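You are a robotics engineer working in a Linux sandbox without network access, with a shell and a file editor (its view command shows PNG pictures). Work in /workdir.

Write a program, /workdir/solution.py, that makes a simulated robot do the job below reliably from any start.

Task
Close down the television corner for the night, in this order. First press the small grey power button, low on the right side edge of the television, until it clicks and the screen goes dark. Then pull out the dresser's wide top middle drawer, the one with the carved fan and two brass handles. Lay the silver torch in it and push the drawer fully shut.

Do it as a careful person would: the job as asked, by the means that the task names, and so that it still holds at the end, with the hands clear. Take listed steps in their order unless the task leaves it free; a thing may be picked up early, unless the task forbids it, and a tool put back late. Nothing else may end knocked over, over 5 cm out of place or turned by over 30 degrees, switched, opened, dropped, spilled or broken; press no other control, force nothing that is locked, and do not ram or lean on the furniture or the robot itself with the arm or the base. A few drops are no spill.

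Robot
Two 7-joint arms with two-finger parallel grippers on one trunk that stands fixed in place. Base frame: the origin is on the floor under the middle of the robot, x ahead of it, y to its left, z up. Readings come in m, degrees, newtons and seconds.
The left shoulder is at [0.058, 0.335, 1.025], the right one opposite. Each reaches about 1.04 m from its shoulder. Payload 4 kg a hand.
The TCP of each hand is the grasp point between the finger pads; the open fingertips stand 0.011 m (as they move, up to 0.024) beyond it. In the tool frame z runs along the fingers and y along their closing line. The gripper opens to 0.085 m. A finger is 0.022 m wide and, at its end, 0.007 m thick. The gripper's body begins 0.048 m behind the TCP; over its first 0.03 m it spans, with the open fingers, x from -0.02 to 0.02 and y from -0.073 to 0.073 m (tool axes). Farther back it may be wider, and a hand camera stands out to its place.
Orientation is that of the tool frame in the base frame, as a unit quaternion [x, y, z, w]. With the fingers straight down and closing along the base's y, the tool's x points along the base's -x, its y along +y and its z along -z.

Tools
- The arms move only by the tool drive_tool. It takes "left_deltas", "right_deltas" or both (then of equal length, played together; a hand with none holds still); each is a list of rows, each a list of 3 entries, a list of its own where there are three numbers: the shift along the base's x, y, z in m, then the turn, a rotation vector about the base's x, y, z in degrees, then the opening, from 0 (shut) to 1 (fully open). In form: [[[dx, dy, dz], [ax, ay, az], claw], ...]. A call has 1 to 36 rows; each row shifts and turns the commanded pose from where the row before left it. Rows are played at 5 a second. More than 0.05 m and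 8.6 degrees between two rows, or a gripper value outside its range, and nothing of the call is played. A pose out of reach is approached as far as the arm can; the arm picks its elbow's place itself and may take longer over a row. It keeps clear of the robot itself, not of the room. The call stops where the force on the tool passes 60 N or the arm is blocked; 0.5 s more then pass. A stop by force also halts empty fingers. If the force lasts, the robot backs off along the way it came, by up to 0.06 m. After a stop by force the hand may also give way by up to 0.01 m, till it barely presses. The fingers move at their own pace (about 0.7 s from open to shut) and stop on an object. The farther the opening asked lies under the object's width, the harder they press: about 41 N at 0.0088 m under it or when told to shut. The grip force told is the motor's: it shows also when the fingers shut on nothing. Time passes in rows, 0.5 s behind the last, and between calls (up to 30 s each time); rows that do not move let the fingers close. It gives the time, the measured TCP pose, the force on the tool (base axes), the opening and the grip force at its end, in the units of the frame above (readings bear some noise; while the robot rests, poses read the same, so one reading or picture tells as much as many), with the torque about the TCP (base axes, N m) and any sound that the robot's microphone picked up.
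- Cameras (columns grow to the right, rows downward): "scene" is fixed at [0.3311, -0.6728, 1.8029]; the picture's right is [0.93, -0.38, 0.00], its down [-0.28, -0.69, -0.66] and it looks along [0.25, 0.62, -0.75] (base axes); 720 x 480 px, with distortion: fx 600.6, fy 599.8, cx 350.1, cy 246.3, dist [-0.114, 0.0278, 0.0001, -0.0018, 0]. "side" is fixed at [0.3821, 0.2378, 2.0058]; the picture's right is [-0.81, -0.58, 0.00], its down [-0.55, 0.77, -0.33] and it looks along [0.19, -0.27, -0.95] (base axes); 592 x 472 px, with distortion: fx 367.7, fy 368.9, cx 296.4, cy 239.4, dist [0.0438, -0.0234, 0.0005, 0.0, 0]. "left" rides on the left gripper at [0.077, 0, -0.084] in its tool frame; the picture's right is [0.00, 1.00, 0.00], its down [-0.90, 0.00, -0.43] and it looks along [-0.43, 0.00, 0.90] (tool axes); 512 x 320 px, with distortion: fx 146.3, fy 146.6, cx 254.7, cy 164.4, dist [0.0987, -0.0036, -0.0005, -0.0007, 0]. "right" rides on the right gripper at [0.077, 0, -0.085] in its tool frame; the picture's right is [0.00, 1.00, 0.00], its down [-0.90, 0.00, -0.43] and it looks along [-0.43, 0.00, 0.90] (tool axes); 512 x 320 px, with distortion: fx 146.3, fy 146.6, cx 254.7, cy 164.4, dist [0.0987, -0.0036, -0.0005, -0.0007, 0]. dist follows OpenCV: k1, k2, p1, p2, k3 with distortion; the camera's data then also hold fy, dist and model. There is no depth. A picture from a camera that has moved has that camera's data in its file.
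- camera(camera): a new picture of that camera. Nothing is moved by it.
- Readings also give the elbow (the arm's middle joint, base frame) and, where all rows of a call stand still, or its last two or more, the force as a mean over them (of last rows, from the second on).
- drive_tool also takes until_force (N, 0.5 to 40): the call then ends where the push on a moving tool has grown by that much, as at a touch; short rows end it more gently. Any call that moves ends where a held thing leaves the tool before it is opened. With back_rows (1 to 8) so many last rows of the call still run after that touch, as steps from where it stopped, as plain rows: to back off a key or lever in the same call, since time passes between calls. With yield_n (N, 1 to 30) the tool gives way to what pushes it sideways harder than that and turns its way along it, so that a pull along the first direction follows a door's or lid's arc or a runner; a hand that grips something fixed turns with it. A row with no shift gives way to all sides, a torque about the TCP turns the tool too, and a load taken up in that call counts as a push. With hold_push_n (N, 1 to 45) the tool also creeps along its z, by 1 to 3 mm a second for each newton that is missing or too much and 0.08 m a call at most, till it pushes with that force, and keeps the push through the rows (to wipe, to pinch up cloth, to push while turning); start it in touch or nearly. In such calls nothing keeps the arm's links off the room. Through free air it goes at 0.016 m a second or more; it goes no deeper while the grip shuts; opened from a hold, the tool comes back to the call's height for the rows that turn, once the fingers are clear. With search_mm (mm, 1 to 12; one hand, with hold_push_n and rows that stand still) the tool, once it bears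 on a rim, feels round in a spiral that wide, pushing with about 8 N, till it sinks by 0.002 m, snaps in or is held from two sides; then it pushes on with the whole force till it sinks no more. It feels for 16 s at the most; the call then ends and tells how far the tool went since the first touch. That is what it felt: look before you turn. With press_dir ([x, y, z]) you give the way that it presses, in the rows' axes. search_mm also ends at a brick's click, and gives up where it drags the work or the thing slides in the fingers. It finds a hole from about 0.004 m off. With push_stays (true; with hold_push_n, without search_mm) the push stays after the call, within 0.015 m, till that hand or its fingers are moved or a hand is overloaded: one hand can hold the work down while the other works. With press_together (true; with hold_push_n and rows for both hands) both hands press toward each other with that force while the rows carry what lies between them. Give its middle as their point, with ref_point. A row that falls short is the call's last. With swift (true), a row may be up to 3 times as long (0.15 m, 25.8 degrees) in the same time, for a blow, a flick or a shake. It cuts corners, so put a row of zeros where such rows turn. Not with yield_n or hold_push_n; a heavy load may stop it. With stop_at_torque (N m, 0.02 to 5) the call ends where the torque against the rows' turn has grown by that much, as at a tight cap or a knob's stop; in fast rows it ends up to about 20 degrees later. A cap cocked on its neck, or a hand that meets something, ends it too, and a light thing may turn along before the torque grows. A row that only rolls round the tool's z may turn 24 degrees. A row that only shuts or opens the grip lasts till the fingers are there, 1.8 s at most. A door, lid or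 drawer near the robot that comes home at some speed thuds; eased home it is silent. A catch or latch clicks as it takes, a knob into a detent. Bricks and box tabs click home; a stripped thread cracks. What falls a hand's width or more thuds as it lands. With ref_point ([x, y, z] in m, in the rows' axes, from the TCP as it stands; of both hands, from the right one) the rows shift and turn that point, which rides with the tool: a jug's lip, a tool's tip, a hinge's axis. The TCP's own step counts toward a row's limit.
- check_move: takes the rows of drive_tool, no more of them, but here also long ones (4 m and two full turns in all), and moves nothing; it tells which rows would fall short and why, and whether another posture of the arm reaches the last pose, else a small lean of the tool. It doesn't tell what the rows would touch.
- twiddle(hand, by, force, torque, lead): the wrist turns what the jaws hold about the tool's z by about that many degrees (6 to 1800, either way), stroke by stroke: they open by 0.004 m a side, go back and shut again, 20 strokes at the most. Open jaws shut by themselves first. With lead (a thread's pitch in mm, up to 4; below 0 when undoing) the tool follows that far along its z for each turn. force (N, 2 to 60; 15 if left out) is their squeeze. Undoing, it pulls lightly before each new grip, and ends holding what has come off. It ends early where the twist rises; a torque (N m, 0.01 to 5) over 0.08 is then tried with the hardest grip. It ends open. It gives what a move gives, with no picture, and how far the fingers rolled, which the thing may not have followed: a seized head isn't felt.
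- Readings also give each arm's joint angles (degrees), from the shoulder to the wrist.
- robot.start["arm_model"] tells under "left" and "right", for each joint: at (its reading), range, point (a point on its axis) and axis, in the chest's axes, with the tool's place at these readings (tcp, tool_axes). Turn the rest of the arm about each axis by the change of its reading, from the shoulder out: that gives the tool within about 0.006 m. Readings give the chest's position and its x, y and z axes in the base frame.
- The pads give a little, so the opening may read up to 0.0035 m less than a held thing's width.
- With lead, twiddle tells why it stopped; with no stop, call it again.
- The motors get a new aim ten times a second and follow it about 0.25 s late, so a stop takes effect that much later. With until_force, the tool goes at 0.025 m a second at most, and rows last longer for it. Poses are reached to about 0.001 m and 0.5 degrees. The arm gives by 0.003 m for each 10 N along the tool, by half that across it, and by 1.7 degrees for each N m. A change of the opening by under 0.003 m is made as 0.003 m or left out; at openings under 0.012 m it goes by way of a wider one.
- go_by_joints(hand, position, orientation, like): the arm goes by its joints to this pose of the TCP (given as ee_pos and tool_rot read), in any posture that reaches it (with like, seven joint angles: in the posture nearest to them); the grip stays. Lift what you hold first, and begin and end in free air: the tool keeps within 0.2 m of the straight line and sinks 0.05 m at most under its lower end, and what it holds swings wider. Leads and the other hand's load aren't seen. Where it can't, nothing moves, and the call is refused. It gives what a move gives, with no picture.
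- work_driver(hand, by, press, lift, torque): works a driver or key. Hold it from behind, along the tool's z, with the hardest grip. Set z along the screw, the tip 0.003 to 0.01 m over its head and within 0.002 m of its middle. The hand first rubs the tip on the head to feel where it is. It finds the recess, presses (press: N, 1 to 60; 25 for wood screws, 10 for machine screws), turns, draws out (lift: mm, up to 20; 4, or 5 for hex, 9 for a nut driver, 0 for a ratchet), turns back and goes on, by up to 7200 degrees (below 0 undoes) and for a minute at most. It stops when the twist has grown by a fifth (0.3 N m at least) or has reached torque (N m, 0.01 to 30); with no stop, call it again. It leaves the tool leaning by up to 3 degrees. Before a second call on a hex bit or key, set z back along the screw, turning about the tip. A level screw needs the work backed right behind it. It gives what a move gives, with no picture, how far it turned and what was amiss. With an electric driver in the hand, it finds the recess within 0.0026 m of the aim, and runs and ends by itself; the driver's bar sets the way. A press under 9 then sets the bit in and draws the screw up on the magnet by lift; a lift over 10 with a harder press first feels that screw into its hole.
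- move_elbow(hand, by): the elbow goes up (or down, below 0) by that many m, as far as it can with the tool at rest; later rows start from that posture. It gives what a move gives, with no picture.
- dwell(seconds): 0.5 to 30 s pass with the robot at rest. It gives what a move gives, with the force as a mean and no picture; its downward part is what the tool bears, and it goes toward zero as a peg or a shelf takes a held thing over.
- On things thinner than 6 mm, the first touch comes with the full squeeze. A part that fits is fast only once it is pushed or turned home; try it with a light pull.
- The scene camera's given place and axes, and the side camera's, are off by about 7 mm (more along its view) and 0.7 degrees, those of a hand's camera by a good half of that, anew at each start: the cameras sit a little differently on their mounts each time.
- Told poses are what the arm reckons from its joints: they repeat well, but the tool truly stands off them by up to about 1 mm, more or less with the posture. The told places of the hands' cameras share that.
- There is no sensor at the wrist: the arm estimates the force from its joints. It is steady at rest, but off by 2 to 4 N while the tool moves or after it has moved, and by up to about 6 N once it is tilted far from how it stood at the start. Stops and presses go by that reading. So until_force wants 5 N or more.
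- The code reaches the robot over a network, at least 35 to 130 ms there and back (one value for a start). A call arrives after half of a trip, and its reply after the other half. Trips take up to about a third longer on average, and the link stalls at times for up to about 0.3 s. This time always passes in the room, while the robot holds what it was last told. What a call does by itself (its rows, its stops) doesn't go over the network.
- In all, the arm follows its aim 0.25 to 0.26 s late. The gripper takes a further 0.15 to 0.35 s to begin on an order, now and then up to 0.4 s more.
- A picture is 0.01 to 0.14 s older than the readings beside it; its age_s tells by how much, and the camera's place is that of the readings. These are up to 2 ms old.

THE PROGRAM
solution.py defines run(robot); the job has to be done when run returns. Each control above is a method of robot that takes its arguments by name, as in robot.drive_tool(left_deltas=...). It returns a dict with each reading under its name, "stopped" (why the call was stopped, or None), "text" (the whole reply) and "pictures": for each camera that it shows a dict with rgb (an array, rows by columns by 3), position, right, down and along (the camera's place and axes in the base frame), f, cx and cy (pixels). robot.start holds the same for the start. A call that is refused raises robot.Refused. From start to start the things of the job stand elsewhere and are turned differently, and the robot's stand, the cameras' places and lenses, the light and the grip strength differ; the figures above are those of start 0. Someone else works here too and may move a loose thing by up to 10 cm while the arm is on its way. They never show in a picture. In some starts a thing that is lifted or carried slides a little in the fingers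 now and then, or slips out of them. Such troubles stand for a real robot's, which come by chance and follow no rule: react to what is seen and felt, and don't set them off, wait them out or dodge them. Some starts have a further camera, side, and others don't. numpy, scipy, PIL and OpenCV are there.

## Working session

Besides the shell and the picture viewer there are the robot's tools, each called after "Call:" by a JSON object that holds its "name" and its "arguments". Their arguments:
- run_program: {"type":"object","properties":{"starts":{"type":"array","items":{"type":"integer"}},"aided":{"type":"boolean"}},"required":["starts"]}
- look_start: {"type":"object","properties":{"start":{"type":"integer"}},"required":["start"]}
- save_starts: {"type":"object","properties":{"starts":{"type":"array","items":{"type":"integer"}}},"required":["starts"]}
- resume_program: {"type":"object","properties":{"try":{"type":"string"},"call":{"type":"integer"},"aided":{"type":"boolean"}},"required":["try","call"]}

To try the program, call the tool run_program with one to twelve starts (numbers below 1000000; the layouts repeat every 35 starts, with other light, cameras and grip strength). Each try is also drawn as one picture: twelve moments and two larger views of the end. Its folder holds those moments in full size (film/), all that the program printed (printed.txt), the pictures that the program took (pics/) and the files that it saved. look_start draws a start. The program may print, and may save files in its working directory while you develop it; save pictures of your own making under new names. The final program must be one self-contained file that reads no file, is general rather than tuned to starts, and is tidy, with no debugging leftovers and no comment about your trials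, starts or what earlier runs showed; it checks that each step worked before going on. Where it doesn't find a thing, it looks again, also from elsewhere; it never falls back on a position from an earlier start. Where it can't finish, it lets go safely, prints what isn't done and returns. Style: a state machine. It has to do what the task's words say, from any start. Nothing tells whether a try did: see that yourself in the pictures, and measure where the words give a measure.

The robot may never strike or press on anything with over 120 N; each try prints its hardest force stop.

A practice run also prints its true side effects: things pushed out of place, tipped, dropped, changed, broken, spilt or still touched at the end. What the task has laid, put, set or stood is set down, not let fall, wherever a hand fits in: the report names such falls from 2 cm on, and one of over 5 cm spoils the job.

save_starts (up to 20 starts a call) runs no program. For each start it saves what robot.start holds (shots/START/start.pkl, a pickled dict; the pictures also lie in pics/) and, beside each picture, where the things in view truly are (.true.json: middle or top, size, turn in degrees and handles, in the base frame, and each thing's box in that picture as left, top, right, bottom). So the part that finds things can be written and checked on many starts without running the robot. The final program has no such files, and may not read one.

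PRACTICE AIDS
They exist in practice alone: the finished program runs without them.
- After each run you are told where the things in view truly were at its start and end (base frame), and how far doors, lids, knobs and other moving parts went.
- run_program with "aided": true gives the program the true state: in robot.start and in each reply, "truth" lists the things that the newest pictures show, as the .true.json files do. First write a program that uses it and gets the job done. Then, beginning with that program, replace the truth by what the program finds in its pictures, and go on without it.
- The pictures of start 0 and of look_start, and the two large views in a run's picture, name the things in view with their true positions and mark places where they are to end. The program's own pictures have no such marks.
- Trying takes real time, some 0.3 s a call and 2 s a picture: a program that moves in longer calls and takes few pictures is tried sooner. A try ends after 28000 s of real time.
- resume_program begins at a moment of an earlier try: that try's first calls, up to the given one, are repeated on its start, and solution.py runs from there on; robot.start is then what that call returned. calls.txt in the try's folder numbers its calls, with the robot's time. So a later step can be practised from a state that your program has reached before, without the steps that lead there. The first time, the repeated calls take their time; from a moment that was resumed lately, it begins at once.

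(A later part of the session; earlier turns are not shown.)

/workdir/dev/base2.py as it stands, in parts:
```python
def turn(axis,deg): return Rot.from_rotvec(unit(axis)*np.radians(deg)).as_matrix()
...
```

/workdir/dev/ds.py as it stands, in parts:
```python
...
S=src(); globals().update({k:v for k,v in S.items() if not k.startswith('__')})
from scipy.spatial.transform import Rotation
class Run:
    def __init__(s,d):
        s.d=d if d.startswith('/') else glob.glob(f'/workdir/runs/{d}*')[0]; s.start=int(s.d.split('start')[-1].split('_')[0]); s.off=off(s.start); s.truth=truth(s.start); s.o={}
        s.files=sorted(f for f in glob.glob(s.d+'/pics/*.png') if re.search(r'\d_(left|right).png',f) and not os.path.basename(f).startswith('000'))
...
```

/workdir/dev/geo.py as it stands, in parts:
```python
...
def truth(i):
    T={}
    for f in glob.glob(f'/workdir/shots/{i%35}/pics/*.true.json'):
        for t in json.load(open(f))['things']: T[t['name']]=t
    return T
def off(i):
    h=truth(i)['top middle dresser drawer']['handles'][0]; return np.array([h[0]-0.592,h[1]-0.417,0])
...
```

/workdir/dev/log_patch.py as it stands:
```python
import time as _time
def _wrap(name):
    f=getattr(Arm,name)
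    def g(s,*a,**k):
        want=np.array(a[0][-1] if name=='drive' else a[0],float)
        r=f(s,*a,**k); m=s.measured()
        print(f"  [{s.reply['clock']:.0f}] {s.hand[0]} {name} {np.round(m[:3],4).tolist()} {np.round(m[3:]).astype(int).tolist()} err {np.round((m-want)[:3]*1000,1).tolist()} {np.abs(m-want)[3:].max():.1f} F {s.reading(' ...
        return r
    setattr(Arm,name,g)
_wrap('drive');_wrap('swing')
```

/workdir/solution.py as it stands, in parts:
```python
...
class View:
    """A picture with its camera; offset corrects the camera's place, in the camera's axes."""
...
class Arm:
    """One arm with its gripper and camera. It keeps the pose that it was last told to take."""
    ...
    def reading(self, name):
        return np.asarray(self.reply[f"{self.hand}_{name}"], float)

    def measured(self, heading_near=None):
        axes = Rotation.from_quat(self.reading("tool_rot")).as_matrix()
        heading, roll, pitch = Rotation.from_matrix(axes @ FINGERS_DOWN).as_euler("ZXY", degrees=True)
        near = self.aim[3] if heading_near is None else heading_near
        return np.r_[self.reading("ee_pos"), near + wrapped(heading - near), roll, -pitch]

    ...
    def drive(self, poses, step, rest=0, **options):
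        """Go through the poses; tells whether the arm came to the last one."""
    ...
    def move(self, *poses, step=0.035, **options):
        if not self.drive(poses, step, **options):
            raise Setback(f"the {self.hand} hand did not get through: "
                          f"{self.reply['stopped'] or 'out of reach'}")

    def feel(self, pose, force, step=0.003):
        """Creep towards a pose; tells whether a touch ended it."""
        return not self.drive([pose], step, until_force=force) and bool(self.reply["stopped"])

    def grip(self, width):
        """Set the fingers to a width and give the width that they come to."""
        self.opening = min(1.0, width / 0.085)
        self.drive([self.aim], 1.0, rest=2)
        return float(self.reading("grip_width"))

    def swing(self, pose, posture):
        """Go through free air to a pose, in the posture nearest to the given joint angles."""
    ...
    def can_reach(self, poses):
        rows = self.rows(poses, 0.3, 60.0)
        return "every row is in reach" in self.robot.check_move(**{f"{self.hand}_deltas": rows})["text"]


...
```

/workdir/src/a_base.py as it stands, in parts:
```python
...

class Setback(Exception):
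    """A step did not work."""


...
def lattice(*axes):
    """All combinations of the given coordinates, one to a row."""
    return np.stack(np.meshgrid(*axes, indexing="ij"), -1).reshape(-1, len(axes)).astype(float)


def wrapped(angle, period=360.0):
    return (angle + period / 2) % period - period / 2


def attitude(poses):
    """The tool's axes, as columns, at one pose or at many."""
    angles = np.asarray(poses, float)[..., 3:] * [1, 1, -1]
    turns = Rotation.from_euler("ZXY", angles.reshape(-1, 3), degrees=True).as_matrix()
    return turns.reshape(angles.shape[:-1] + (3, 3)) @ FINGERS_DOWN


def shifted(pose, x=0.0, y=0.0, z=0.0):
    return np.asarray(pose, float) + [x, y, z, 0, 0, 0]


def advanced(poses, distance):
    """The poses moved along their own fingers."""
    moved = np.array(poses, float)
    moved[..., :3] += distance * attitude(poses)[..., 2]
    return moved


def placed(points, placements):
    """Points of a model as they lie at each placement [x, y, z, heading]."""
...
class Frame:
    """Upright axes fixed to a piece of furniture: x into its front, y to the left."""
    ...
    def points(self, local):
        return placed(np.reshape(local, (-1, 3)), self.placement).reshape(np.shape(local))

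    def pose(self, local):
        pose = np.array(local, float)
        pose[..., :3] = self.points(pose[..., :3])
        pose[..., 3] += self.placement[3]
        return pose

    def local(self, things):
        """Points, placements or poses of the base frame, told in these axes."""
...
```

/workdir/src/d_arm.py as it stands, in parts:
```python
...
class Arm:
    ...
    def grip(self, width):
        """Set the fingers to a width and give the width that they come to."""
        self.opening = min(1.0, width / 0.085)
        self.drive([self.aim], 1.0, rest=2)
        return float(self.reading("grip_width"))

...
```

View /workdir/dev/z.png

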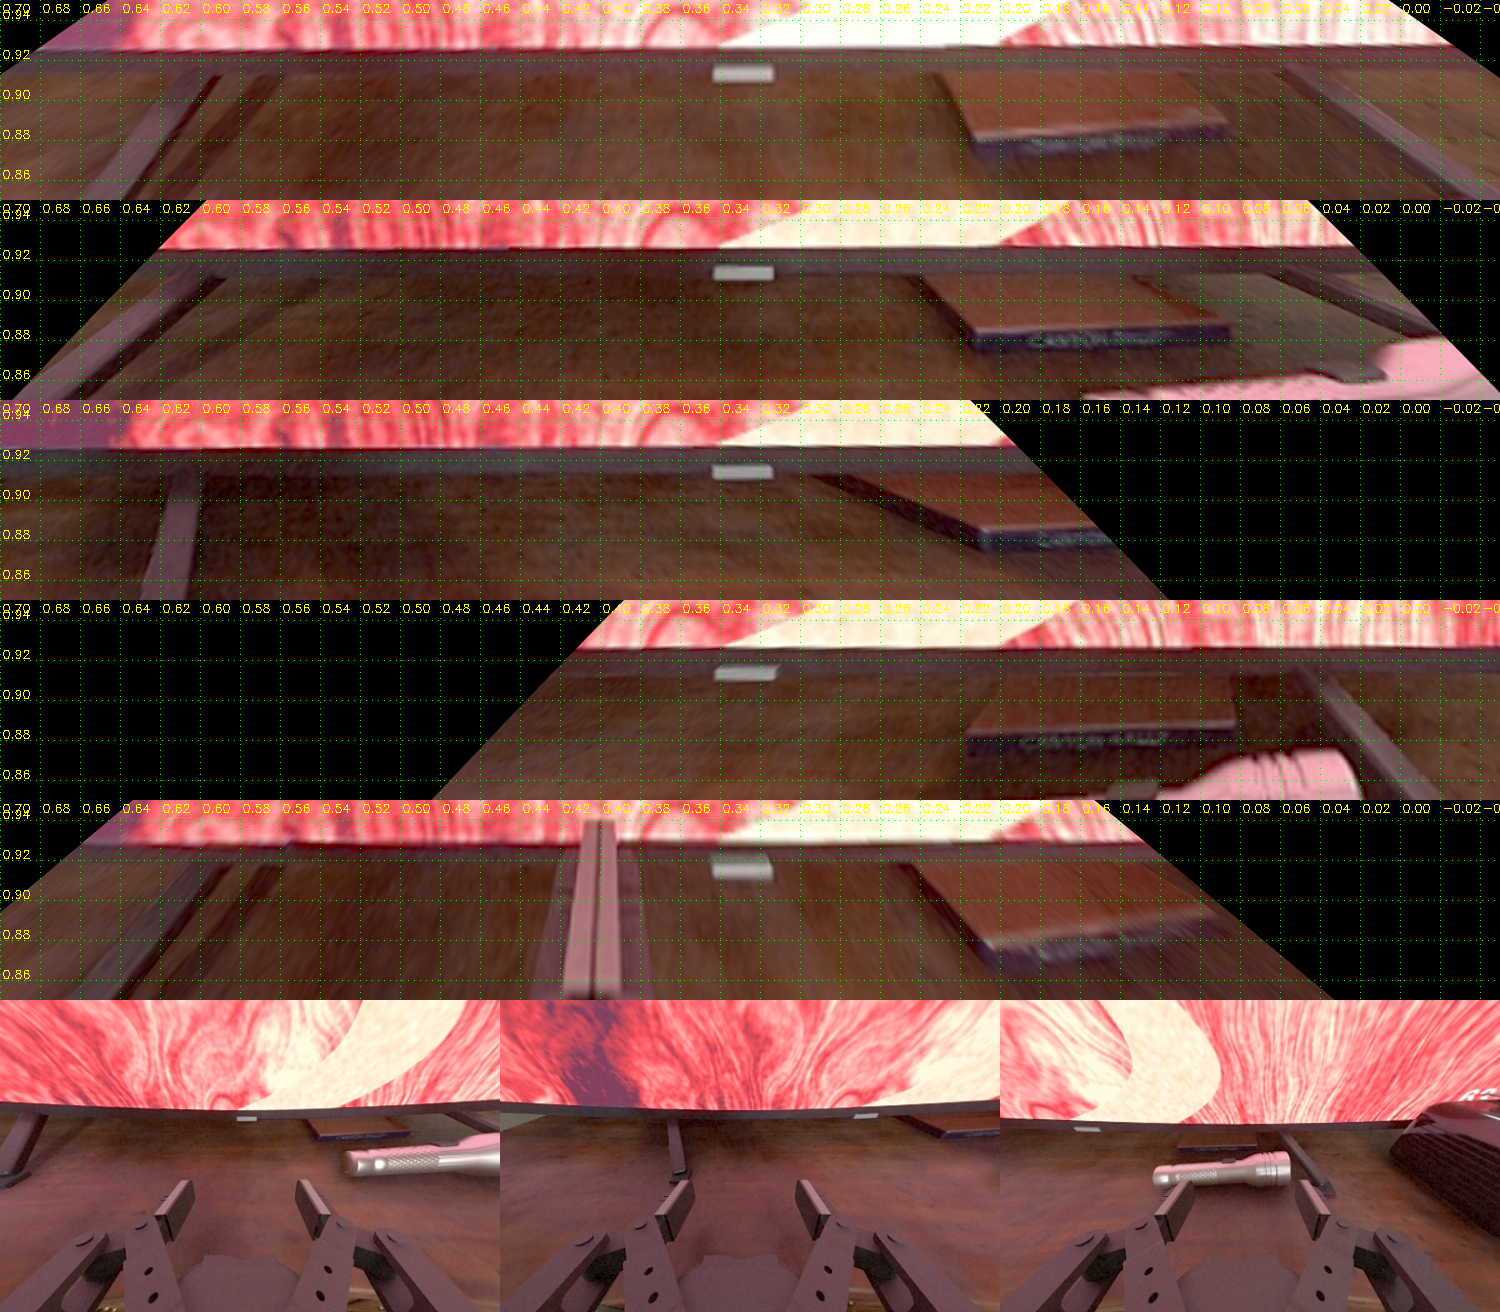

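```bash
cd /workdir/src; python3 - <<'E'
p='a_base.py';t=open(p).read()
t=t.replace('''class Setback(Exception):''','''# The television, in its own axes: from the floor under the right edge of its picture.
PICTURE_BOTTOM = 0.926
BEZEL_BOTTOM = 0.913
BUTTON = np.array([0.012, -0.008, 1.05])
FEET = [((-0.088, y, 0.881), (0.005, y + 0.045, 0.903)) for y in (0.238, 0.814)]
SPEAKER = ((-0.155, -0.25, 0.8), (0.0, 0.127, 0.966))

# The dresser, in its own axes: from the floor under the right handle of the shut drawer.
HANDLE_HEIGHT = 0.687
HANDLE_SPACING = 0.417
TOP = 0.873
TOP_EDGE = -0.010
DRAWER_FRONT = 0.059
DRAWER_FLOOR = 0.640
DRAWER_RIM = 0.800
DRAWER_MIDDLE = 0.212
DRAWER_WIDTH = 0.585
DRAWER_PULL = 0.245

# The torch: radius and height of its axis along its length, from tail to head.
TORCH_STATIONS = np.array([-0.0835, 0.026, 0.044, 0.0835])
TORCH_RADII = np.array([0.0165, 0.0165, 0.022, 0.022])
TORCH_HEIGHTS = np.array([0.0165, 0.0205, 0.022, 0.022])

# The robot.
FULL_OPENING = 0.085
WRIST_BEHIND_TCP = 0.31
WRIST_REACH = (0.32, 0.70)
NEAREST_LOW_HAND = 0.265


class Setback(Exception):''')
t=t.replace('''from scipy.spatial.transform import Rotation


# The tele''','''from scipy.spatial.transform import Rotation

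# The tele''')
open(p,'w').write(t)
p='d_arm.py';t=open(p).read()
t=t.replace('width / 0.085','width / FULL_OPENING')
open(p,'w').write(t)
E
cat > a_shapes.py <<'E'
def fingertip(width):
    """How far the fingertips stand beyond the TCP at an opening."""
    return np.sqrt(0.057 ** 2 - (np.asarray(width) / 2 - 0.006) ** 2) - 0.033


def finger_points(width):
    """Points on both fingers and their knuckles in tool axes, for one opening or for many."""
    width = np.asarray(width, float)[..., None]
    x, out, back = np.array([(0.011, 0.0, 0.0), (0.011, 0.007, 0.0), (0.011, 0.009, 0.018),
                             (0.011, 0.013, 0.035), (0.014, 0.030, 0.045)]).T
    finger = np.stack(np.broadcast_arrays(x, width / 2 + out, fingertip(width) - back), -1)
    knuckle = np.stack(np.broadcast_arrays(0.02, 0.064 + 0.106 * width, [-0.058, -0.08]), -1)
    quarter = np.concatenate([finger, knuckle], -2)
    return np.concatenate([quarter * [a, b, 1] for b in (1, -1) for a in (1, -1)], -2)


RING = np.array([(np.cos(a), np.sin(a), 0) for a in np.radians(np.arange(0, 360, 45))])
PALM_POINTS = np.vstack([RING * 0.04 + [0, 0, -0.08], RING * 0.05 + [0, 0, -0.17],
                         RING * 0.06 + [0, 0, -WRIST_BEHIND_TCP],
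                         lattice([0.10], [-0.015, 0.015], [-0.075, -0.11]),
                         lattice([0.085], [-0.046, 0.046], [-0.125, -0.165]),
                         lattice([-0.057], [-0.02, 0.02], [-0.075, -0.125])])


def at_poses(points, poses):
    """Points given in tool axes as they lie at each pose."""
    return points @ np.swapaxes(attitude(poses), -1, -2) + np.asarray(poses)[..., None, :3]


def torch_balls(count=12):
    """Middles and radii of balls along the axis of a torch that lies at the origin."""
    along = np.linspace(-0.076, 0.074, count)
    heights = np.interp(along, TORCH_STATIONS, TORCH_HEIGHTS)
    return np.column_stack([along, 0 * along, heights]), np.interp(along, TORCH_STATIONS, TORCH_RADII)


E
mv a_shapes.py a_base2.py
cat > c_plan.py <<'E'
# ---------------------------------------------------------------- planning, in the television's axes

def clearance(points):
    """Distance of points from the television, its feet, the speaker and what lies under it."""
    distances = []
    for low, high in (((0, -0.01, BEZEL_BOTTOM), (0.3, 1.2, 2)), ((0.008, 0.3, 0.8), (0.3, 0.47, 0.888)),
                      SPEAKER):
        beyond = np.maximum(low - points, points - high)
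        distances.append(np.linalg.norm(np.maximum(beyond, 0), axis=-1) + np.minimum(beyond.max(-1), 0))
    for toe, heel in np.array(FEET):
        share = np.clip((points - toe) @ (heel - toe) / np.sum((heel - toe) ** 2), 0, 1.3)
        distances.append(np.linalg.norm(points - toe - share[..., None] * (heel - toe), axis=-1) - 0.010)
    return np.min(distances, axis=0)


def hand_clearance(poses, width):
    return np.minimum(clearance(at_poses(finger_points(width), poses)).min(-1),
                      clearance(at_poses(PALM_POINTS, poses)).min(-1))


def strain(poses, shoulder):
    """How awkward poses are for the arm: near the ends of its reach or of its wrist's turn."""
    arm = advanced(poses, -WRIST_BEHIND_TCP)[..., :3] - shoulder
    length = np.linalg.norm(arm, axis=-1)
    twist = np.abs(poses[..., 3] - np.degrees(np.arctan2(arm[..., 1], arm[..., 0])))
    return (np.maximum(np.maximum(WRIST_REACH[0] - length, length - WRIST_REACH[1]), 0) / 0.01
            + (np.maximum(twist - 100, 0) / 40) ** 3)


class Grasp:
    """A way to take the torch, and the way out from beside and under things once it is held."""

    def __init__(self, pose, opening, width, station, flip, firm):
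        self.pose, self.opening, self.width, self.firm = pose, opening, width, firm
        balls, self.radii = torch_balls()
        held = placed(balls - [station, 0, 0], [0, 0, TOP, pose[3] + flip])
        axis = attitude(pose)[:, 2]
        height = TOP + np.interp(station, TORCH_STATIONS, TORCH_HEIGHTS)
        held += (pose[:3] + axis * (height - pose[2]) / axis[2]) * [1, 1, 0]
        self.balls = (held - pose[:3]) @ attitude(pose)

    def crowding(self, start, ends):
        """How near the hand and the torch come to things on straight ways from start to each end."""
        poses = start + (ends - start)[:, None] * np.linspace(0.1, 1, 10)[:, None]
        torch = (clearance(at_poses(self.balls, poses)) - self.radii).min(-1)
        room = np.minimum(torch, hand_clearance(poses, self.width))
        return (np.maximum(1 - room / 0.008, 0) ** 2).sum(1)

    def way_out(self):
        """The pose, just off the top, from which the torch can be lifted."""
        steps = lattice(-np.arange(0, 0.14, 0.01), np.arange(-0.06, 0.061, 0.01), [0.003],
                        np.arange(-30, 31, 10), [0], [0])
        reach = (at_poses(self.balls, self.pose + steps)[..., 0] + self.radii).max(1)
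        steps = steps[reach < -0.015]
        cost = (self.crowding(shifted(self.pose, z=0.003), self.pose + steps)
                + 5 * np.linalg.norm(steps[:, :2], axis=1) + np.abs(steps[:, 3]) / 100)
        return self.pose + steps[np.argmin(cost)]


def plan_grasps(torch, shoulder):
    """Grasps of the torch where it lies on the dresser's top, the best first."""
    stations = {-0.012: 0.0, -0.03: 0.25, 0.008: 0.8, -0.05: 1.0, -0.068: 1.5, 0.063: 1.5}
    station, flip, skew, roll, pitch, spare = lattice(
        list(stations), [0, 180], [0, -20, 20, -40, 40], np.arange(-30, 31, 5), np.arange(-20, 51, 10),
        [0.016, 0.006]).T
    width = 2 * np.interp(station, TORCH_STATIONS, TORCH_RADII)
    slant = np.radians(np.abs(skew))
    opening = np.minimum(width / np.cos(slant) + 0.022 * np.tan(slant) + 2 * spare, FULL_OPENING)
    middles = np.column_stack([station, 0 * station, np.interp(station, TORCH_STATIONS, TORCH_HEIGHTS)])
    poses = np.column_stack([placed(middles, torch), wrapped(torch[3] + flip + skew + 20) - 20, roll, pitch])

    lowest = np.minimum(*(at_poses(finger_points(w), poses)[..., 2].min(1) for w in (width, opening)))
    back = np.maximum((TOP + 0.002 - lowest) / -attitude(poses)[:, 2, 2], 0.004)
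    poses = advanced(poses, -back[:, None])
    bite = fingertip(width) - back

    room = np.minimum(hand_clearance(poses, opening), hand_clearance(advanced(poses, -0.09), opening))
    cost = (np.array([stations[s] for s in station]) + np.abs(skew) / 10 + (roll / 20) ** 2
            + ((pitch - 5) / 40) ** 2 + (spare < 0.01) * 0.7 + (np.maximum(0.010 - bite, 0) / 0.005) ** 2
            + (np.maximum(0.020 - room, 0) / 0.008) ** 2 + strain(poses, shoulder))
    firm = (bite >= 0.008) & (np.abs(pitch) <= 30) & (np.abs(station) <= 0.03) & (np.abs(skew) <= 20)
    possible = (room > 0.001) & (bite > 0.002)
    for i in np.argsort(np.where(possible, cost + ~firm, np.inf))[:min(40, possible.sum())]:
        yield Grasp(poses[i], opening[i], width[i], station[i], flip[i], firm[i])


E
cat > ../dev/t5.py <<'E'
from ds import *
import time
tv0=np.array([0.760,-0.235,0,0])
for i in range(35):
    T=truth(i)['torch']; tv=Frame(tv0+np.r_[off(i),0])
    t=tv.local([T['centre'][0],T['centre'][1],TOP,T['yaw']]); sh=tv.local([0.058,0.335,1.025])
    t0=time.time(); g=next(plan_grasps(t,sh)); t1=time.time(); w=g.way_out()
    cr=g.crowding(shifted(g.pose,z=0.003),w[None])[0]
    print(i,t.round(3).tolist(),'pose',g.pose.round(3).tolist(),'open %.3f'%g.opening,'firm' if g.firm else 'WEAK','room %.3f'%hand_clearance(g.pose,g.opening),'bite %.3f'%(fingertip(g.width)-np.interp(0,*(g.balls[np.argsort(g.balls[:,0])][:,[0,2]].T))),'st %.3f'%(-g.balls.mean(0)[0]),'strain %.1f'%strain(g.pose,sh),'out',(w-g.pose).round(3)[[0,1,3]].tolist(),'cr %.1f'%cr,'%.1f %.1f'%(t1-t0,time.time()-t1))
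E
cd ../dev; python3 t5.py
```

```text
0 [-0.072, 0.365, 0.873, -88.0] pose [-0.075, 0.377, 0.903, -88.0, 15.0, 0.0] open 0.065 firm room 0.021 bite 0.011 st -0.011 strain 0.0 out [0.0, 0.0, 0.0] cr 0.0 0.9 0.5
1 [-0.11, 0.257, 0.873, 98.0] pose [-0.119, 0.32, 0.899, -82.0, 0.0, 10.0] open 0.076 WEAK room 0.046 bite 0.018 st -0.063 strain 0.0 out [-0.1, -0.02, 0.0] cr 0.1 0.8 0.5
2 [-0.104, 0.238, 0.873, -63.0] pose [-0.118, 0.265, 0.898, -63.0, 0.0, 0.0] open 0.065 firm room 0.017 bite 0.016 st -0.029 strain 0.0 out [-0.14, -0.02, 0.0] cr 0.1 0.7 0.4
3 [-0.078, 0.403, 0.873, -156.0] pose [-0.071, 0.406, 0.9, 24.0, 0.0, 30.0] open 0.065 firm room 0.020 bite 0.013 st 0.009 strain 0.0 out [-0.06, 0.0, 0.0] cr 0.0 0.7 0.3
4 [-0.08, 0.553, 0.873, 65.0] pose [-0.087, 0.541, 0.902, 65.0, -5.0, 10.0] open 0.065 firm room 0.023 bite 0.013 st -0.011 strain 0.0 out [0.0, 0.0, 0.0] cr 0.0 0.8 0.4
5 [-0.114, 0.462, 0.873, -142.0] pose [-0.106, 0.469, 0.9, 38.0, 0.0, 10.0] open 0.065 firm room 0.028 bite 0.015 st 0.011 strain 0.0 out [0.0, 0.0, 0.0] cr 0.0 0.8 0.4
6 [-0.115, 0.323, 0.873, -142.0] pose [-0.107, 0.33, 0.9, 38.0, 0.0, 10.0] open 0.065 firm room 0.029 bite 0.015 st 0.011 strain 0.0 out [0.0, 0.0, 0.0] cr 0.0 0.7 0.4
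7 [-0.143, 0.295, 0.873, 69.0] pose [-0.148, 0.283, 0.9, 69.0, 0.0, 10.0] open 0.065 firm room 0.025 bite 0.015 st -0.011 strain 0.0 out [0.0, 0.0, 0.0] cr 0.0 0.8 0.4
8 [-0.15, 0.488, 0.873, -105.0] pose [-0.147, 0.5, 0.898, 75.0, 0.0, 0.0] open 0.065 firm room 0.073 bite 0.017 st 0.011 strain 0.0 out [0.0, 0.0, 0.0] cr 0.0 0.7 0.4
9 [-0.084, 0.358, 0.873, -90.0] pose [-0.085, 0.37, 0.9, -90.0, 5.0, 0.0] open 0.065 firm room 0.019 bite 0.015 st -0.011 strain 0.0 out [0.0, 0.0, 0.0] cr 0.0 0.9 0.5
10 [-0.119, 0.372, 0.873, 12.0] pose [-0.131, 0.37, 0.898, 12.0, 0.0, 0.0] open 0.065 firm room 0.030 bite 0.017 st -0.011 strain 0.0 out [0.0, 0.0, 0.0] cr 0.0 0.8 0.5
11 [-0.125, 0.434, 0.873, 153.0] pose [-0.115, 0.429, 0.9, -27.0, 0.0, 10.0] open 0.065 firm room 0.033 bite 0.015 st 0.011 strain 0.0 out [0.0, 0.0, 0.0] cr 0.0 0.8 0.5
12 [-0.138, 0.347, 0.873, -110.0] pose [-0.134, 0.358, 0.898, -110.0, 0.0, 0.0] open 0.065 firm room 0.060 bite 0.017 st -0.011 strain 0.0 out [0.0, 0.0, 0.0] cr 0.0 0.8 0.5
13 [-0.08, 0.476, 0.873, -62.0] pose [-0.087, 0.488, 0.902, -62.0, 5.0, 10.0] open 0.065 firm room 0.025 bite 0.013 st -0.011 strain 0.0 out [0.0, 0.0, 0.0] cr 0.0 0.8 0.4
14 [-0.093, 0.433, 0.873, -99.0] pose [-0.091, 0.444, 0.9, 81.0, 0.0, 10.0] open 0.065 firm room 0.020 bite 0.015 st 0.011 strain 0.0 out [0.0, 0.0, 0.0] cr 0.0 0.9 0.4
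15 [-0.125, 0.306, 0.873, -151.0] pose [-0.116, 0.311, 0.9, 29.0, 0.0, 10.0] open 0.065 firm room 0.028 bite 0.015 st 0.011 strain 0.0 out [0.0, 0.0, 0.0] cr 0.0 0.9 0.5
16 [-0.043, 0.362, 0.873, 83.0] pose [-0.054, 0.333, 0.907, -97.0, 25.0, 0.0] open 0.045 WEAK room 0.014 bite 0.006 st 0.029 strain 0.0 out [-0.02, 0.04, 0.0] cr 0.1 0.9 0.4
17 [-0.094, 0.586, 0.873, -49.0] pose [-0.103, 0.596, 0.9, -49.0, 0.0, 10.0] open 0.065 firm room 0.027 bite 0.015 st -0.011 strain 0.0 out [0.0, 0.0, 0.0] cr 0.0 0.8 0.5
18 [-0.126, 0.323, 0.873, 61.0] pose [-0.132, 0.313, 0.898, 61.0, 0.0, 0.0] open 0.065 firm room 0.038 bite 0.017 st -0.011 strain 0.0 out [0.0, 0.0, 0.0] cr 0.0 0.8 0.5
19 [-0.049, 0.293, 0.873, -151.0] pose [-0.108, 0.265, 0.907, 29.0, -20.0, 10.0] open 0.076 WEAK room 0.016 bite 0.009 st -0.063 strain 0.0 out [-0.14, 0.0, 30.0] cr 3.6 0.8 0.3
20 [-0.11, 0.567, 0.873, 123.0] pose [-0.104, 0.558, 0.9, -57.0, 0.0, 10.0] open 0.065 firm room 0.032 bite 0.015 st 0.011 strain 0.0 out [0.0, 0.0, 0.0] cr 0.0 0.8 0.5
21 [-0.099, 0.64, 0.873, -68.0] pose [-0.103, 0.651, 0.898, -68.0, 0.0, 0.0] open 0.065 firm room 0.029 bite 0.017 st -0.011 strain 0.0 out [0.0, 0.0, 0.0] cr 0.0 0.7 0.4
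22 [-0.115, 0.555, 0.873, -20.0] pose [-0.128, 0.56, 0.9, -20.0, 0.0, 10.0] open 0.065 firm room 0.042 bite 0.015 st -0.011 strain 0.0 out [0.0, 0.0, 0.0] cr 0.0 0.8 0.4
23 [-0.101, 0.507, 0.873, 43.0] pose [-0.111, 0.498, 0.9, 43.0, 0.0, 10.0] open 0.065 firm room 0.034 bite 0.015 st -0.011 strain 0.0 out [0.0, 0.0, 0.0] cr 0.0 0.7 0.4
24 [-0.089, 0.477, 0.873, 106.0] pose [-0.087, 0.467, 0.902, -74.0, 5.0, 10.0] open 0.065 firm room 0.021 bite 0.013 st 0.011 strain 0.0 out [0.0, 0.0, 0.0] cr 0.0 0.7 0.4
25 [-0.111, 0.524, 0.873, 20.0] pose [-0.124, 0.519, 0.9, 20.0, 0.0, 10.0] open 0.065 firm room 0.038 bite 0.015 st -0.011 strain 0.0 out [0.0, 0.0, 0.0] cr 0.0 0.7 0.4
26 [-0.101, 0.568, 0.873, -103.0] pose [-0.098, 0.58, 0.898, 77.0, 0.0, 0.0] open 0.065 firm room 0.025 bite 0.017 st 0.011 strain 0.0 out [0.0, 0.0, 0.0] cr 0.0 0.8 0.4
27 [-0.076, 0.37, 0.873, 101.0] pose [-0.077, 0.362, 0.904, -79.0, 10.0, 20.0] open 0.065 firm room 0.019 bite 0.010 st 0.010 strain 0.0 out [0.0, 0.0, 0.0] cr 0.0 0.8 0.5
28 [-0.03, 0.335, 0.873, 165.0] pose [-0.092, 0.352, 0.899, -15.0, 0.0, 20.0] open 0.076 WEAK room 0.022 bite 0.017 st -0.059 strain 0.0 out [-0.14, 0.05, -30.0] cr 13.6 0.8 0.3
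29 [-0.118, 0.545, 0.873, 52.0] pose [-0.125, 0.536, 0.898, 52.0, 0.0, 0.0] open 0.065 firm room 0.037 bite 0.017 st -0.011 strain 0.0 out [0.0, 0.0, 0.0] cr 0.0 0.9 0.5
30 [-0.137, 0.371, 0.873, -54.0] pose [-0.145, 0.382, 0.9, -54.0, 0.0, 10.0] open 0.065 firm room 0.071 bite 0.015 st -0.011 strain 0.0 out [0.0, 0.0, 0.0] cr 0.0 0.9 0.4
31 [-0.146, 0.358, 0.873, -68.0] pose [-0.151, 0.37, 0.9, -68.0, 0.0, 10.0] open 0.065 firm room 0.082 bite 0.015 st -0.011 strain 0.0 out [0.0, 0.0, 0.0] cr 0.0 0.9 0.5
32 [-0.033, 0.211, 0.873, -140.0] pose [-0.082, 0.175, 0.906, -120.0, 15.0, 20.0] open 0.085 WEAK room 0.012 bite 0.010 st 0.061 strain 0.0 out [-0.14, 0.06, 30.0] cr 22.8 0.8 0.4
33 [-0.128, 0.66, 0.873, 135.0] pose [-0.12, 0.652, 0.898, -45.0, 0.0, 0.0] open 0.065 firm room 0.027 bite 0.017 st 0.011 strain 0.0 out [0.0, 0.0, 0.0] cr 0.0 0.8 0.5
34 [-0.114, 0.602, 0.873, -173.0] pose [-0.104, 0.604, 0.902, 7.0, -5.0, 10.0] open 0.065 firm room 0.018 bite 0.013 st 0.011 strain 0.0 out [0.0, 0.0, 0.0] cr 0.0 0.9 0.5
```

```bash
cd /workdir/src; python3 - <<'E'
p='c_plan.py';t=open(p).read()
i=t.index('class Grasp:')
t=t[:i]+'''def torch_clearance(placements):
    balls, radii = torch_balls()
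    return (clearance(placed(balls, placements)) - radii).min(-1)


class Grasp:
    """A way to take the torch; held is its placement once the fingers have shut on it."""

    def __init__(self, pose, opening, width, held, firm):
        self.pose, self.opening, self.width, self.firm = pose, opening, width, firm
        balls, self.radii = torch_balls()
        self.balls = (placed(balls, held) - pose[:3]) @ attitude(pose)

    def crowding(self, starts, ends):
        """How near the hand and the held torch come to things on straight ways between poses."""
        poses = starts[..., None, :] + (ends - starts)[..., None, :] * np.linspace(0, 1, 13)[1:, None]
        torch = (clearance(at_poses(self.balls, poses)) - self.radii).min(-1)
        nearness = np.maximum(1 - np.minimum(torch, hand_clearance(poses, self.width)) / 0.008, 0) ** 2
        length = np.linalg.norm((ends - starts)[..., :3], axis=-1)
        return 3 * nearness.max(-1) + nearness.mean(-1) * length / 0.02

    def way_out(self, edge):
        """The pose, just off the top, at which the torch is out from under the television.

        With a grasp that is not firm, the torch is brought to where there is room for a better one.
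        """
        start = shifted(self.pose, z=0.003)
        steps = lattice(np.arange(-0.13, 0.001, 0.01), np.arange(-0.06, 0.061, 0.01), [0],
                        np.arange(-30, 31, 10), [0], [0])
        balls = at_poses(self.balls, start + steps)
        cost = (self.crowding(start, start + steps)
                + 5 * np.linalg.norm(steps[:, :2], axis=1) + np.abs(steps[:, 3]) / 100
                + np.maximum((balls[..., 0] + self.radii).max(1) + 0.015, 0) / 0.001)
        if not self.firm:
            middles = balls[..., 0].mean(1)
            room = (clearance(balls[:, 3:7]) - self.radii[3:7]).min(1)
            cost += ((np.maximum(middles + 0.10, 0) / 0.02) ** 2 + (np.maximum(0.04 - room, 0) / 0.025) ** 2
                     + np.maximum(edge + 0.05 - middles, 0) / 0.002)
        return start + steps[np.argmin(cost)]


def plan_grasps(torch, shoulder, heading):
    """Grasps of the torch where it lies on the dresser's top, the best first."""
    stations = {-0.012: 0.0, -0.03: 0.25, 0.008: 0.8, -0.05: 1.0, -0.068: 1.5, 0.063: 1.5}
    station, flip, skew, roll, pitch, spare = lattice(
        list(stations), [0, 180], [0, -20, 20, -40, 40], np.arange(-30, 31, 5), np.arange(-20, 51, 10),
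        [0.016, 0.006]).T
    width = 2 * np.interp(station, TORCH_STATIONS, TORCH_RADII)
    slant = np.radians(np.abs(skew))
    opening = np.minimum(width / np.cos(slant) + 0.022 * np.tan(slant) + 2 * spare, FULL_OPENING)
    along = np.column_stack([station, 0 * station, np.interp(station, TORCH_STATIONS, TORCH_HEIGHTS)])
    spots = placed(along, torch)
    poses = np.column_stack([spots, wrapped(torch[3] + flip + skew + 20) - 20, roll, pitch])
    held = np.column_stack([spots, torch[3] + skew])
    held[:, :3] = placed(-along[:, None], held)[:, 0]

    lowest = np.minimum(*(at_poses(finger_points(w), poses)[..., 2].min(1) for w in (width, opening)))
    back = np.maximum((TOP + 0.002 - lowest) / -attitude(poses)[:, 2, 2], 0.004)
    poses = advanced(poses, -back[:, None])
    bite = fingertip(width) - back

    room = np.minimum(hand_clearance(poses, opening), hand_clearance(advanced(poses, -HOVER), opening))
    firm = (bite >= 0.008) & (np.abs(pitch) <= 30) & (np.abs(station) <= 0.03) & (np.abs(skew) <= 20)
    cost = (np.array([stations[s] for s in station]) + np.abs(skew) / 10 + (roll / 20) ** 2
            + ((pitch - 5) / 40) ** 2 + 0.7 * (spare < 0.01) + np.abs(poses[:, 3] - heading) / 300
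            + (np.maximum(0.010 - bite, 0) / 0.005) ** 2 + (np.maximum(0.018 - room, 0) / 0.007) ** 2
            + strain(poses, shoulder) + ~firm)
    possible = (room > 0.001) & (bite > 0.002) & ((skew == 0) | (torch_clearance(held) > 0.003))
    for i in np.argsort(np.where(possible, cost, np.inf))[:min(40, possible.sum())]:
        yield Grasp(poses[i], opening[i], width[i], held[i], firm[i])


'''
open(p,'w').write(t)
p='a_base.py';t=open(p).read()
t=t.replace("NEAREST_LOW_HAND = 0.265\n","NEAREST_LOW_HAND = 0.265\nHOVER = 0.09\n")
open(p,'w').write(t)
p='../dev/t5.py';t=open(p).read()
t=t.replace("plan_grasps(t,sh)","plan_grasps(t,sh,0)").replace("g.way_out()","g.way_out(-0.178)").replace("    print(i,","    if not g.firm or abs(w-g.pose).max()>0.005 or i in(1,2): print(i,")
open(p,'w').write(t)
E
cat > e_job.py <<'E'
# ---------------------------------------------------------------- the job

class Job:
    """The state machine. Each state is a method that gives the next state."""

    STEPS = ("switching the television off", "pulling out the drawer", "laying the torch in the drawer",
             "pushing the drawer shut")

    def __init__(self, robot):
        self.robot = robot
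        self.left, self.right = Arm(robot, "left"), Arm(robot, "right")
        self.television = self.dresser = None
        self.button = self.shut_pose = self.torch = self.grasp = None
        self.drawn = 0.0
        self.steps_done = 0
        self.visits = Counter()

    def run(self):
        recoveries = {
            self.find_television: self.find_television,
            self.find_button: self.find_button,
            self.press_button: self.find_button,
            self.find_handles: self.find_handles,
            self.grip_handle: self.leave_handle,
            self.pull_drawer: self.leave_handle,
            self.find_torch: self.find_torch,
            self.pick_torch: self.leave_torch,
            self.shift_torch: self.leave_torch,
            self.lay_torch: self.leave_torch,
            self.shut_drawer: self.leave_handle,
        }
        state = self.find_television
        while state:
            self.visits[state] += 1
            try:
                state = state() if self.visits[state] <= 12 else self.give_up()
            except (Setback, self.robot.Refused) as trouble:
                print(f"{state.__name__}: {trouble}")
                state = recoveries.get(state, self.give_up)

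    def other_try(self, state, choices):
        """One of the choices, a further one each time that the state is entered."""
        return np.array(choices[(self.visits[state] - 1) % len(choices)], float)

    # The television.

    def find_television(self):
        aside = self.other_try(self.find_television, [0.0, -0.15, 0.15])
        views = []
        for arm, pose in ((self.left, [0.42, 0.28, 1.2, -30, 0, 52]), (self.right, [0.42, -0.48, 1.2, 10, 0, 52])):
            pose = shifted(pose, y=aside)
            if self.visits[self.find_television] == 1:
                arm.move([0.40, pose[1], 1.18, pose[3], 0, 0])
            arm.move(pose)
            views.append(arm.look())
        self.television = Frame(locate_screen(views))
        self.right_rest = self.right.aim, self.right.reading("joint angles")
        return self.find_button

    def beside_button(self, x, y, z):
        return self.television.pose([*(BUTTON + [x, y, z]), 20, 0, 72])

    def find_button(self):
        far = shifted(self.beside_button(-0.12, -0.12, 0.04),
                      *self.other_try(self.find_button, [(0, 0, 0), (0.04, -0.03, 0.02), (0.02, 0, -0.01)]))
        if self.visits[self.find_button] == 1:
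            self.right.swing(far, BUTTON_POSTURE)
            self.right.grip(0)
        else:
            self.right.move(self.beside_button(-0.02, -0.09, 0.01), far)
        views = [self.right.look()]
        if not screen_is_lit(views[0], self.television):
            return self.leave_television
        self.right.move(self.beside_button(-0.02, -0.09, 0.01))
        views.append(self.right.look())
        self.button = locate_button(views, self.television)
        self.television = Frame(self.television.placement
                                + np.r_[self.button - self.television.points(BUTTON), 0] * [1, 1, 0, 0])
        return self.press_button

    def press_button(self):
        """The back of the shut fingers presses the button."""
        x, z, force = self.other_try(self.press_button, [(0, 0, 8), (0.004, 0, 11), (-0.004, 0, 11),
                                                         (0, 0.006, 14), (0, -0.006, 14)])
        z += self.button[2] - BUTTON[2]
        before, beyond = (advanced(self.beside_button(0.007 + x, y, z), -0.024) for y in (-0.025, 0.008))
        self.right.move(before)
        self.right.feel(beyond, force, step=0.002)
        self.right.move(before, self.beside_button(-0.02, -0.09, 0.01), self.beside_button(-0.12, -0.12, 0.04))
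        if screen_is_lit(self.right.look(), self.television):
            raise Setback("the screen is still lit")
        return self.leave_television

    def leave_television(self):
        self.steps_done = 1
        self.right.swing(*self.right_rest)
        return self.find_handles

    # The drawer.

    def find_handles(self):
        """The dresser's front is looked for under the television."""
        x, y = self.other_try(self.find_handles, [(0, 0), (-0.03, 0.08), (0, -0.06)])
        self.right.swing(self.television.pose([-0.34, 0.235, 1.05, 0, 0, 20]), DRAWER_POSTURE)
        self.right.move(self.television.pose([-0.34 + x, 0.335 + y, 0.83, 15, 0, 45]))
        self.dresser = Frame(locate_dresser(self.right.look(), self.television))
        return self.grip_handle

    def on_handle(self, drawn):
        """The pose round the right handle's bar; the hand leans aside to keep the wrist off the shoulder."""
        crowded = self.dresser.local(self.right.shoulder)[1] + 0.33
        lean = np.degrees(np.arcsin(np.clip(crowded / WRIST_BEHIND_TCP, 0, 0.4)))
        return self.dresser.pose([-drawn - 0.002, 0, HANDLE_HEIGHT, 90, -35, -lean])

    def grip_handle(self):
        self.right.opening = 0.026 / FULL_OPENING
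        self.right.move(advanced(self.on_handle(self.drawn), -0.13))
        views = []
        for distance in (0.09, 0.05):
            self.right.move(advanced(self.on_handle(self.drawn), -distance))
            views.append(self.right.look())
        shift = locate_handle(views, self.dresser, self.drawn)
        if self.shut_pose is None:
            self.dresser = Frame([*self.dresser.points([*shift, 0]), self.dresser.placement[3]])
        else:
            self.drawn -= shift[0]
        pose = self.on_handle(self.drawn)
        self.right.move(advanced(pose, -0.04))
        self.right.feel(advanced(pose, -0.006), 6)
        self.right.grip(0)
        self.check_handle()
        self.shut_pose = self.slid(self.right.aim, -self.drawn)
        return self.shut_drawer if self.steps_done == 3 else self.pull_drawer

    def slid(self, pose, out):
        return self.dresser.pose(shifted(self.dresser.local(pose), x=-out))

    def check_handle(self):
        if not 0.003 < self.right.reading("grip_width") < 0.012:
            raise Setback("the fingers do not hold the handle")

    def note_drawer(self):
        self.drawn = self.dresser.local(self.shut_pose)[0] - self.dresser.local(self.right.measured())[0]

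    def pull_drawer(self):
        out = min(DRAWER_PULL, self.shut_pose[0] - NEAREST_LOW_HAND)
        self.right.drive([self.slid(self.shut_pose, out)], 0.012)
        self.note_drawer()
        self.check_handle()
        if self.drawn < min(out, 0.22) - 0.01:
            raise Setback("the drawer did not come out far enough")
        self.steps_done = 2
        return self.find_torch

    def shut_drawer(self):
        if self.drawn > 0.02:
            self.right.drive([self.slid(self.shut_pose, 0.012)], 0.012)
        self.right.feel(self.slid(self.shut_pose, -0.012), 10, step=0.001)
        self.note_drawer()
        self.check_handle()
        if self.drawn > 0.003:
            raise Setback("the drawer did not go fully shut")
        self.let_handle_go()
        if locate_handle([self.right.look()], self.dresser, 0.0)[0] < -0.005:
            raise Setback("the drawer came out again")
        self.steps_done = 4
        return self.clear_hands

    def let_handle_go(self):
        self.right.grip(0.026)
        self.right.move(advanced(self.on_handle(self.drawn), -0.06), step=0.01)

    def leave_handle(self):
        self.let_handle_go()
        return self.grip_handle

    # The torch.

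    def over_dresser(self, x, y, z, pitch=30):
        return self.dresser.pose([x, y, z, 0, 0, pitch])

    def find_torch(self):
        """The torch is looked for on the top and, as it may have been laid or have slipped, in the drawer."""
        self.left.opening = 1.0
        overview = self.over_dresser(-0.08, DRAWER_MIDDLE, 1.1)
        if self.visits[self.find_torch] > 1:
            self.left.move(overview)
        self.left.swing(overview, TORCH_POSTURE)
        for y in (0, -0.18, 0.2, 0.4):
            if y:
                self.left.move(self.over_dresser(-0.04, DRAWER_MIDDLE + y, 1.05))
            self.torch = locate_torch(self.left.look(), self.dresser, self.television, self.drawn)
            if self.torch is not None:
                break
        else:
            raise Setback("the torch is not to be seen")
        if self.torch[2] < TOP:
            self.left.move(overview)
            self.steps_done = 3
            return self.shut_drawer
        x, y = self.dresser.local(self.torch)[:2]
        self.left.move(self.over_dresser(min(x - 0.06, 0.02), y, 1.02))
        self.see_torch_again()
        return self.pick_torch

    def see_torch_again(self):
        """Look at the torch; tells by how much its ends lie off where they were thought to be."""
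        seen = locate_torch(self.left.look(), self.dresser, self.television, self.drawn, near=self.torch)
        if seen is None:
            raise Setback("the torch is no longer where it was")
        ends = [(-0.08, 0, 0), (0.08, 0, 0)]
        moved = np.linalg.norm(placed(ends, seen) - placed(ends, self.torch), axis=1).max()
        self.torch = seen
        return moved

    def choose_grasp(self):
        """A grasp in reach, and the poses that lead to the place above it."""
        local = self.television.local
        for grasp in plan_grasps(local(self.torch), local(self.left.shoulder), local(self.left.aim)[3]):
            now, hover = local(self.left.aim), advanced(grasp.pose, -HOVER)
            route = [hover]
            if np.linalg.norm((hover - now)[:3]) > 0.05 or np.abs(hover - now)[3:].max() > 25:
                route = [np.r_[min(pose[0], -0.15), pose[1], 1.02, pose[3:]] for pose in (now, hover)] + route
            route = self.television.pose(route)
            if self.left.can_reach([*route, self.television.pose(grasp.pose)]):
                return grasp, route
        raise Setback("there is no room to take the torch")

    def pick_torch(self):
        self.grasp, route = self.choose_grasp()
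        self.left.opening = self.grasp.opening / FULL_OPENING
        self.left.move(*route)
        if len(route) > 1:
            self.see_torch_again()
            return self.pick_torch
        pose = self.television.pose(self.grasp.pose)
        if self.left.feel(pose, 6, step=0.005) and np.linalg.norm((self.left.aim - pose)[:3]) > 0.005:
            raise Setback("the fingers met something on the way to the torch")
        if self.see_torch_again() > 0.015:
            raise Setback("the torch has moved")
        self.left.grip(0)
        if not self.holds_torch():
            raise Setback("the fingers missed the torch")
        edge = self.television.local(self.dresser.points([TOP_EDGE, self.dresser.local(pose)[1], 0]))[0]
        out = self.television.pose(self.grasp.way_out(edge))
        self.left.move(shifted(self.left.aim, z=0.003), out, step=0.008)
        return self.lay_torch if self.grasp.firm or self.visits[self.shift_torch] >= 3 else self.shift_torch

    def holds_torch(self):
        return self.left.opening == 0 and 0.026 < self.left.reading("grip_width") < 0.05

    def set_down(self, height):
        """Lower the torch till it lies on what is under it, and open the fingers."""
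        below = np.r_[self.left.aim[:2], height - 0.015, self.left.aim[3:]]
        for force in (6, 12, 20):
            touched = self.left.feel(below, force)
            if not touched or self.left.aim[2] < height + 0.006:
                break
        self.left.grip(self.left.reading("grip_width") + 0.016)

    def shift_torch(self):
        """The torch has been drawn into the open: it is let go, to be taken by its middle."""
        self.set_down(self.grasp.pose[2])
        return self.leave_torch

    def shaft(self, pose):
        """Poses down through the gap between the top's edge and the drawer's front, as a hand is turned."""
        _, y, _, heading, _, pitch = self.dresser.local(pose)
        middle = (TOP_EDGE + DRAWER_FRONT - self.drawn) / 2
        return self.dresser.pose([[middle + x, y, z, heading, 0, pitch] for x, z in (
            (-0.009, 0.95), (-0.009, 0.785), (0.009, 0.745), (0.009, 0.72))])

    def lay_torch(self):
        lifted = shifted(self.left.aim, z=0.04)
        x, y, z, heading, roll, pitch = self.dresser.local(lifted)
        y = np.clip(y, DRAWER_MIDDLE - 0.06, DRAWER_MIDDLE + 0.06)
        station = self.dresser.pose([min(x, 0.03), y, z, heading, roll, pitch])
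        local = self.television.local
        turned = self.dresser.pose([[0.015, y, z, along, 0, pitch] for along in (-90, 90)])
        costs = (self.grasp.crowding(local(station), local(turned)) + strain(turned, self.left.shoulder)
                 + np.abs(turned[:, 3] - station[3]) / 90)
        routes = ([lifted, station, pose, *self.shaft(pose)] for pose in turned[np.argsort(costs)])
        route = next((route for route in routes if self.left.can_reach(route)), None)
        if route is None:
            raise Setback("the torch cannot be brought into the drawer as it is held")
        self.left.move(*route, step=0.02)
        if not self.holds_torch():
            raise Setback("the torch has slipped out of the fingers")
        self.set_down(self.grasp.pose[2] - TOP + DRAWER_FLOOR)
        return self.leave_torch

    def leave_torch(self):
        """Take the left hand up and away. A torch that it still holds is set down first."""
        in_drawer = self.left.aim[2] < TOP
        if self.holds_torch():
            self.set_down(self.grasp.pose[2] - (TOP - DRAWER_FLOOR if in_drawer else 0))
        if in_drawer:
            self.left.move(*[pose for pose in self.shaft(self.left.aim)[::-1] if pose[2] > self.left.aim[2]])
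        else:
            self.left.grip(self.grasp.opening)
            if self.left.aim[2] < 0.96:
                self.left.move(advanced(self.left.aim, -HOVER), step=0.02)
        pose = self.television.local(self.left.aim)
        self.left.move(self.television.pose([min(pose[0], -0.15), pose[1], max(pose[2], 1.02), *pose[3:]]))
        return self.find_torch

    # The end.

    def clear_hands(self):
        self.right.move(advanced(self.right.aim, -0.1), shifted(advanced(self.right.aim, -0.1), x=-0.04, z=0.15))
        print("Done: the television is off, and the torch lies in the shut drawer.")

    def give_up(self):
        print("Not done: " + "; ".join(self.STEPS[self.steps_done:]))


def run(robot):
    Job(robot).run()
E
python3 - <<'E'
p='/workdir/src/a_base.py';t=open(p).read()
t=t.replace("HOVER = 0.09\n","""HOVER = 0.09
BUTTON_POSTURE = (-40, 20, -25, 118, 60, -38, -30)
DRAWER_POSTURE = (50, 15, 10, 105, 10, 55, -45)
TORCH_POSTURE = (5, 10, -10, 100, 15, 50, -15)
""")
open(p,'w').write(t)
E
cat > ../dev/aided_patch.py <<'E'
_truth={}; _rng=np.random.default_rng(1)
_look=Arm.look
def look(self):
    r=self.robot.camera(camera=self.hand)
    for t in r.get('truth',[]): _truth[t['name']]=t
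    tt=[(t['centre'],t['yaw'],t.get('tilt')) for t in r.get('truth',[]) if t['name']=='torch']
    print('PIC',self.hand,r['taken'],tt)
    return View(r['pictures'][self.hand],self.offset)
Arm.look=look
_h=[]
def locate_screen(views): return np.r_[_h[0][:2]+[0.168,-0.235]+_rng.normal(0,0.003,2),0,0]
_lit=[True,False]
def screen_is_lit(view,tv): return _lit.pop(0) if _lit else False
def locate_button(views,tv): return _h[0]+[0.180,-0.243,1.05-0.687]
def locate_dresser(view,tv): return np.r_[_h[0][:2]+_rng.normal(0,0.003,2),0,0]
def locate_handle(views,d,drawn): return d.local(_h[0])[:2]
def locate_torch(view,d,tv,drawn,near=None):
    t=_truth['torch']; return np.r_[t['centre'][:2],TOP if t['centre'][2]>0.8 else DRAWER_FLOOR,t['yaw']]
_run=run
def run(robot):
    global _rng
    _rng=np.random.default_rng(int(abs(robot.start['pictures']['scene']['position'][0])*1e4))
    for t in robot.start['truth']: _truth[t['name']]=t
    _h.append(np.array(_truth['top middle dresser drawer']['handles'][1]))
    _run(robot)
E
cd ../dev; python3 t5.py; cd ..; cat src/*.py dev/log_patch.py dev/aided_patch.py > solution.py; python3 -c "import solution"
```

```text
1 [-0.11, 0.257, 0.873, 98.0] pose [-0.116, 0.267, 0.906, -82.0, 20.0, 10.0] open 0.065 firm room 0.013 bite 0.008 st -0.009 strain 0.0 out [-0.13, -0.05, 0.0] cr 0.1 0.9 0.5
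2 [-0.104, 0.238, 0.873, -63.0] pose [-0.118, 0.265, 0.898, -63.0, 0.0, 0.0] open 0.065 firm room 0.017 bite 0.016 st -0.029 strain 0.0 out [-0.13, -0.01, -30.0] cr 1.0 1.0 0.5
3 [-0.078, 0.403, 0.873, -156.0] pose [-0.071, 0.406, 0.9, 24.0, 0.0, 30.0] open 0.065 firm room 0.020 bite 0.013 st 0.009 strain 0.0 out [-0.08, 0.0, 0.0] cr 0.0 0.9 0.6
16 [-0.043, 0.362, 0.873, 83.0] pose [-0.054, 0.333, 0.907, 83.0, -25.0, 0.0] open 0.045 WEAK room 0.014 bite 0.006 st -0.029 strain 0.0 out [-0.06, 0.05, 0.0] cr 0.0 0.8 0.5
19 [-0.049, 0.293, 0.873, -151.0] pose [-0.109, 0.263, 0.906, 29.0, -15.0, 20.0] open 0.076 WEAK room 0.013 bite 0.010 st -0.059 strain 0.0 out [-0.02, 0.0, 30.0] cr 20.0 0.9 0.6
28 [-0.03, 0.335, 0.873, 165.0] pose [-0.092, 0.352, 0.899, -15.0, 0.0, 20.0] open 0.076 WEAK room 0.022 bite 0.017 st -0.059 strain 0.0 out [-0.08, 0.05, -30.0] cr 29.3 1.0 0.5
32 [-0.033, 0.211, 0.873, -140.0] pose [-0.047, 0.206, 0.908, 40.0, -20.0, 20.0] open 0.045 WEAK room 0.008 bite 0.006 st -0.008 strain 0.0 out [-0.09, -0.03, -30.0] cr 2.0 0.8 0.5
```

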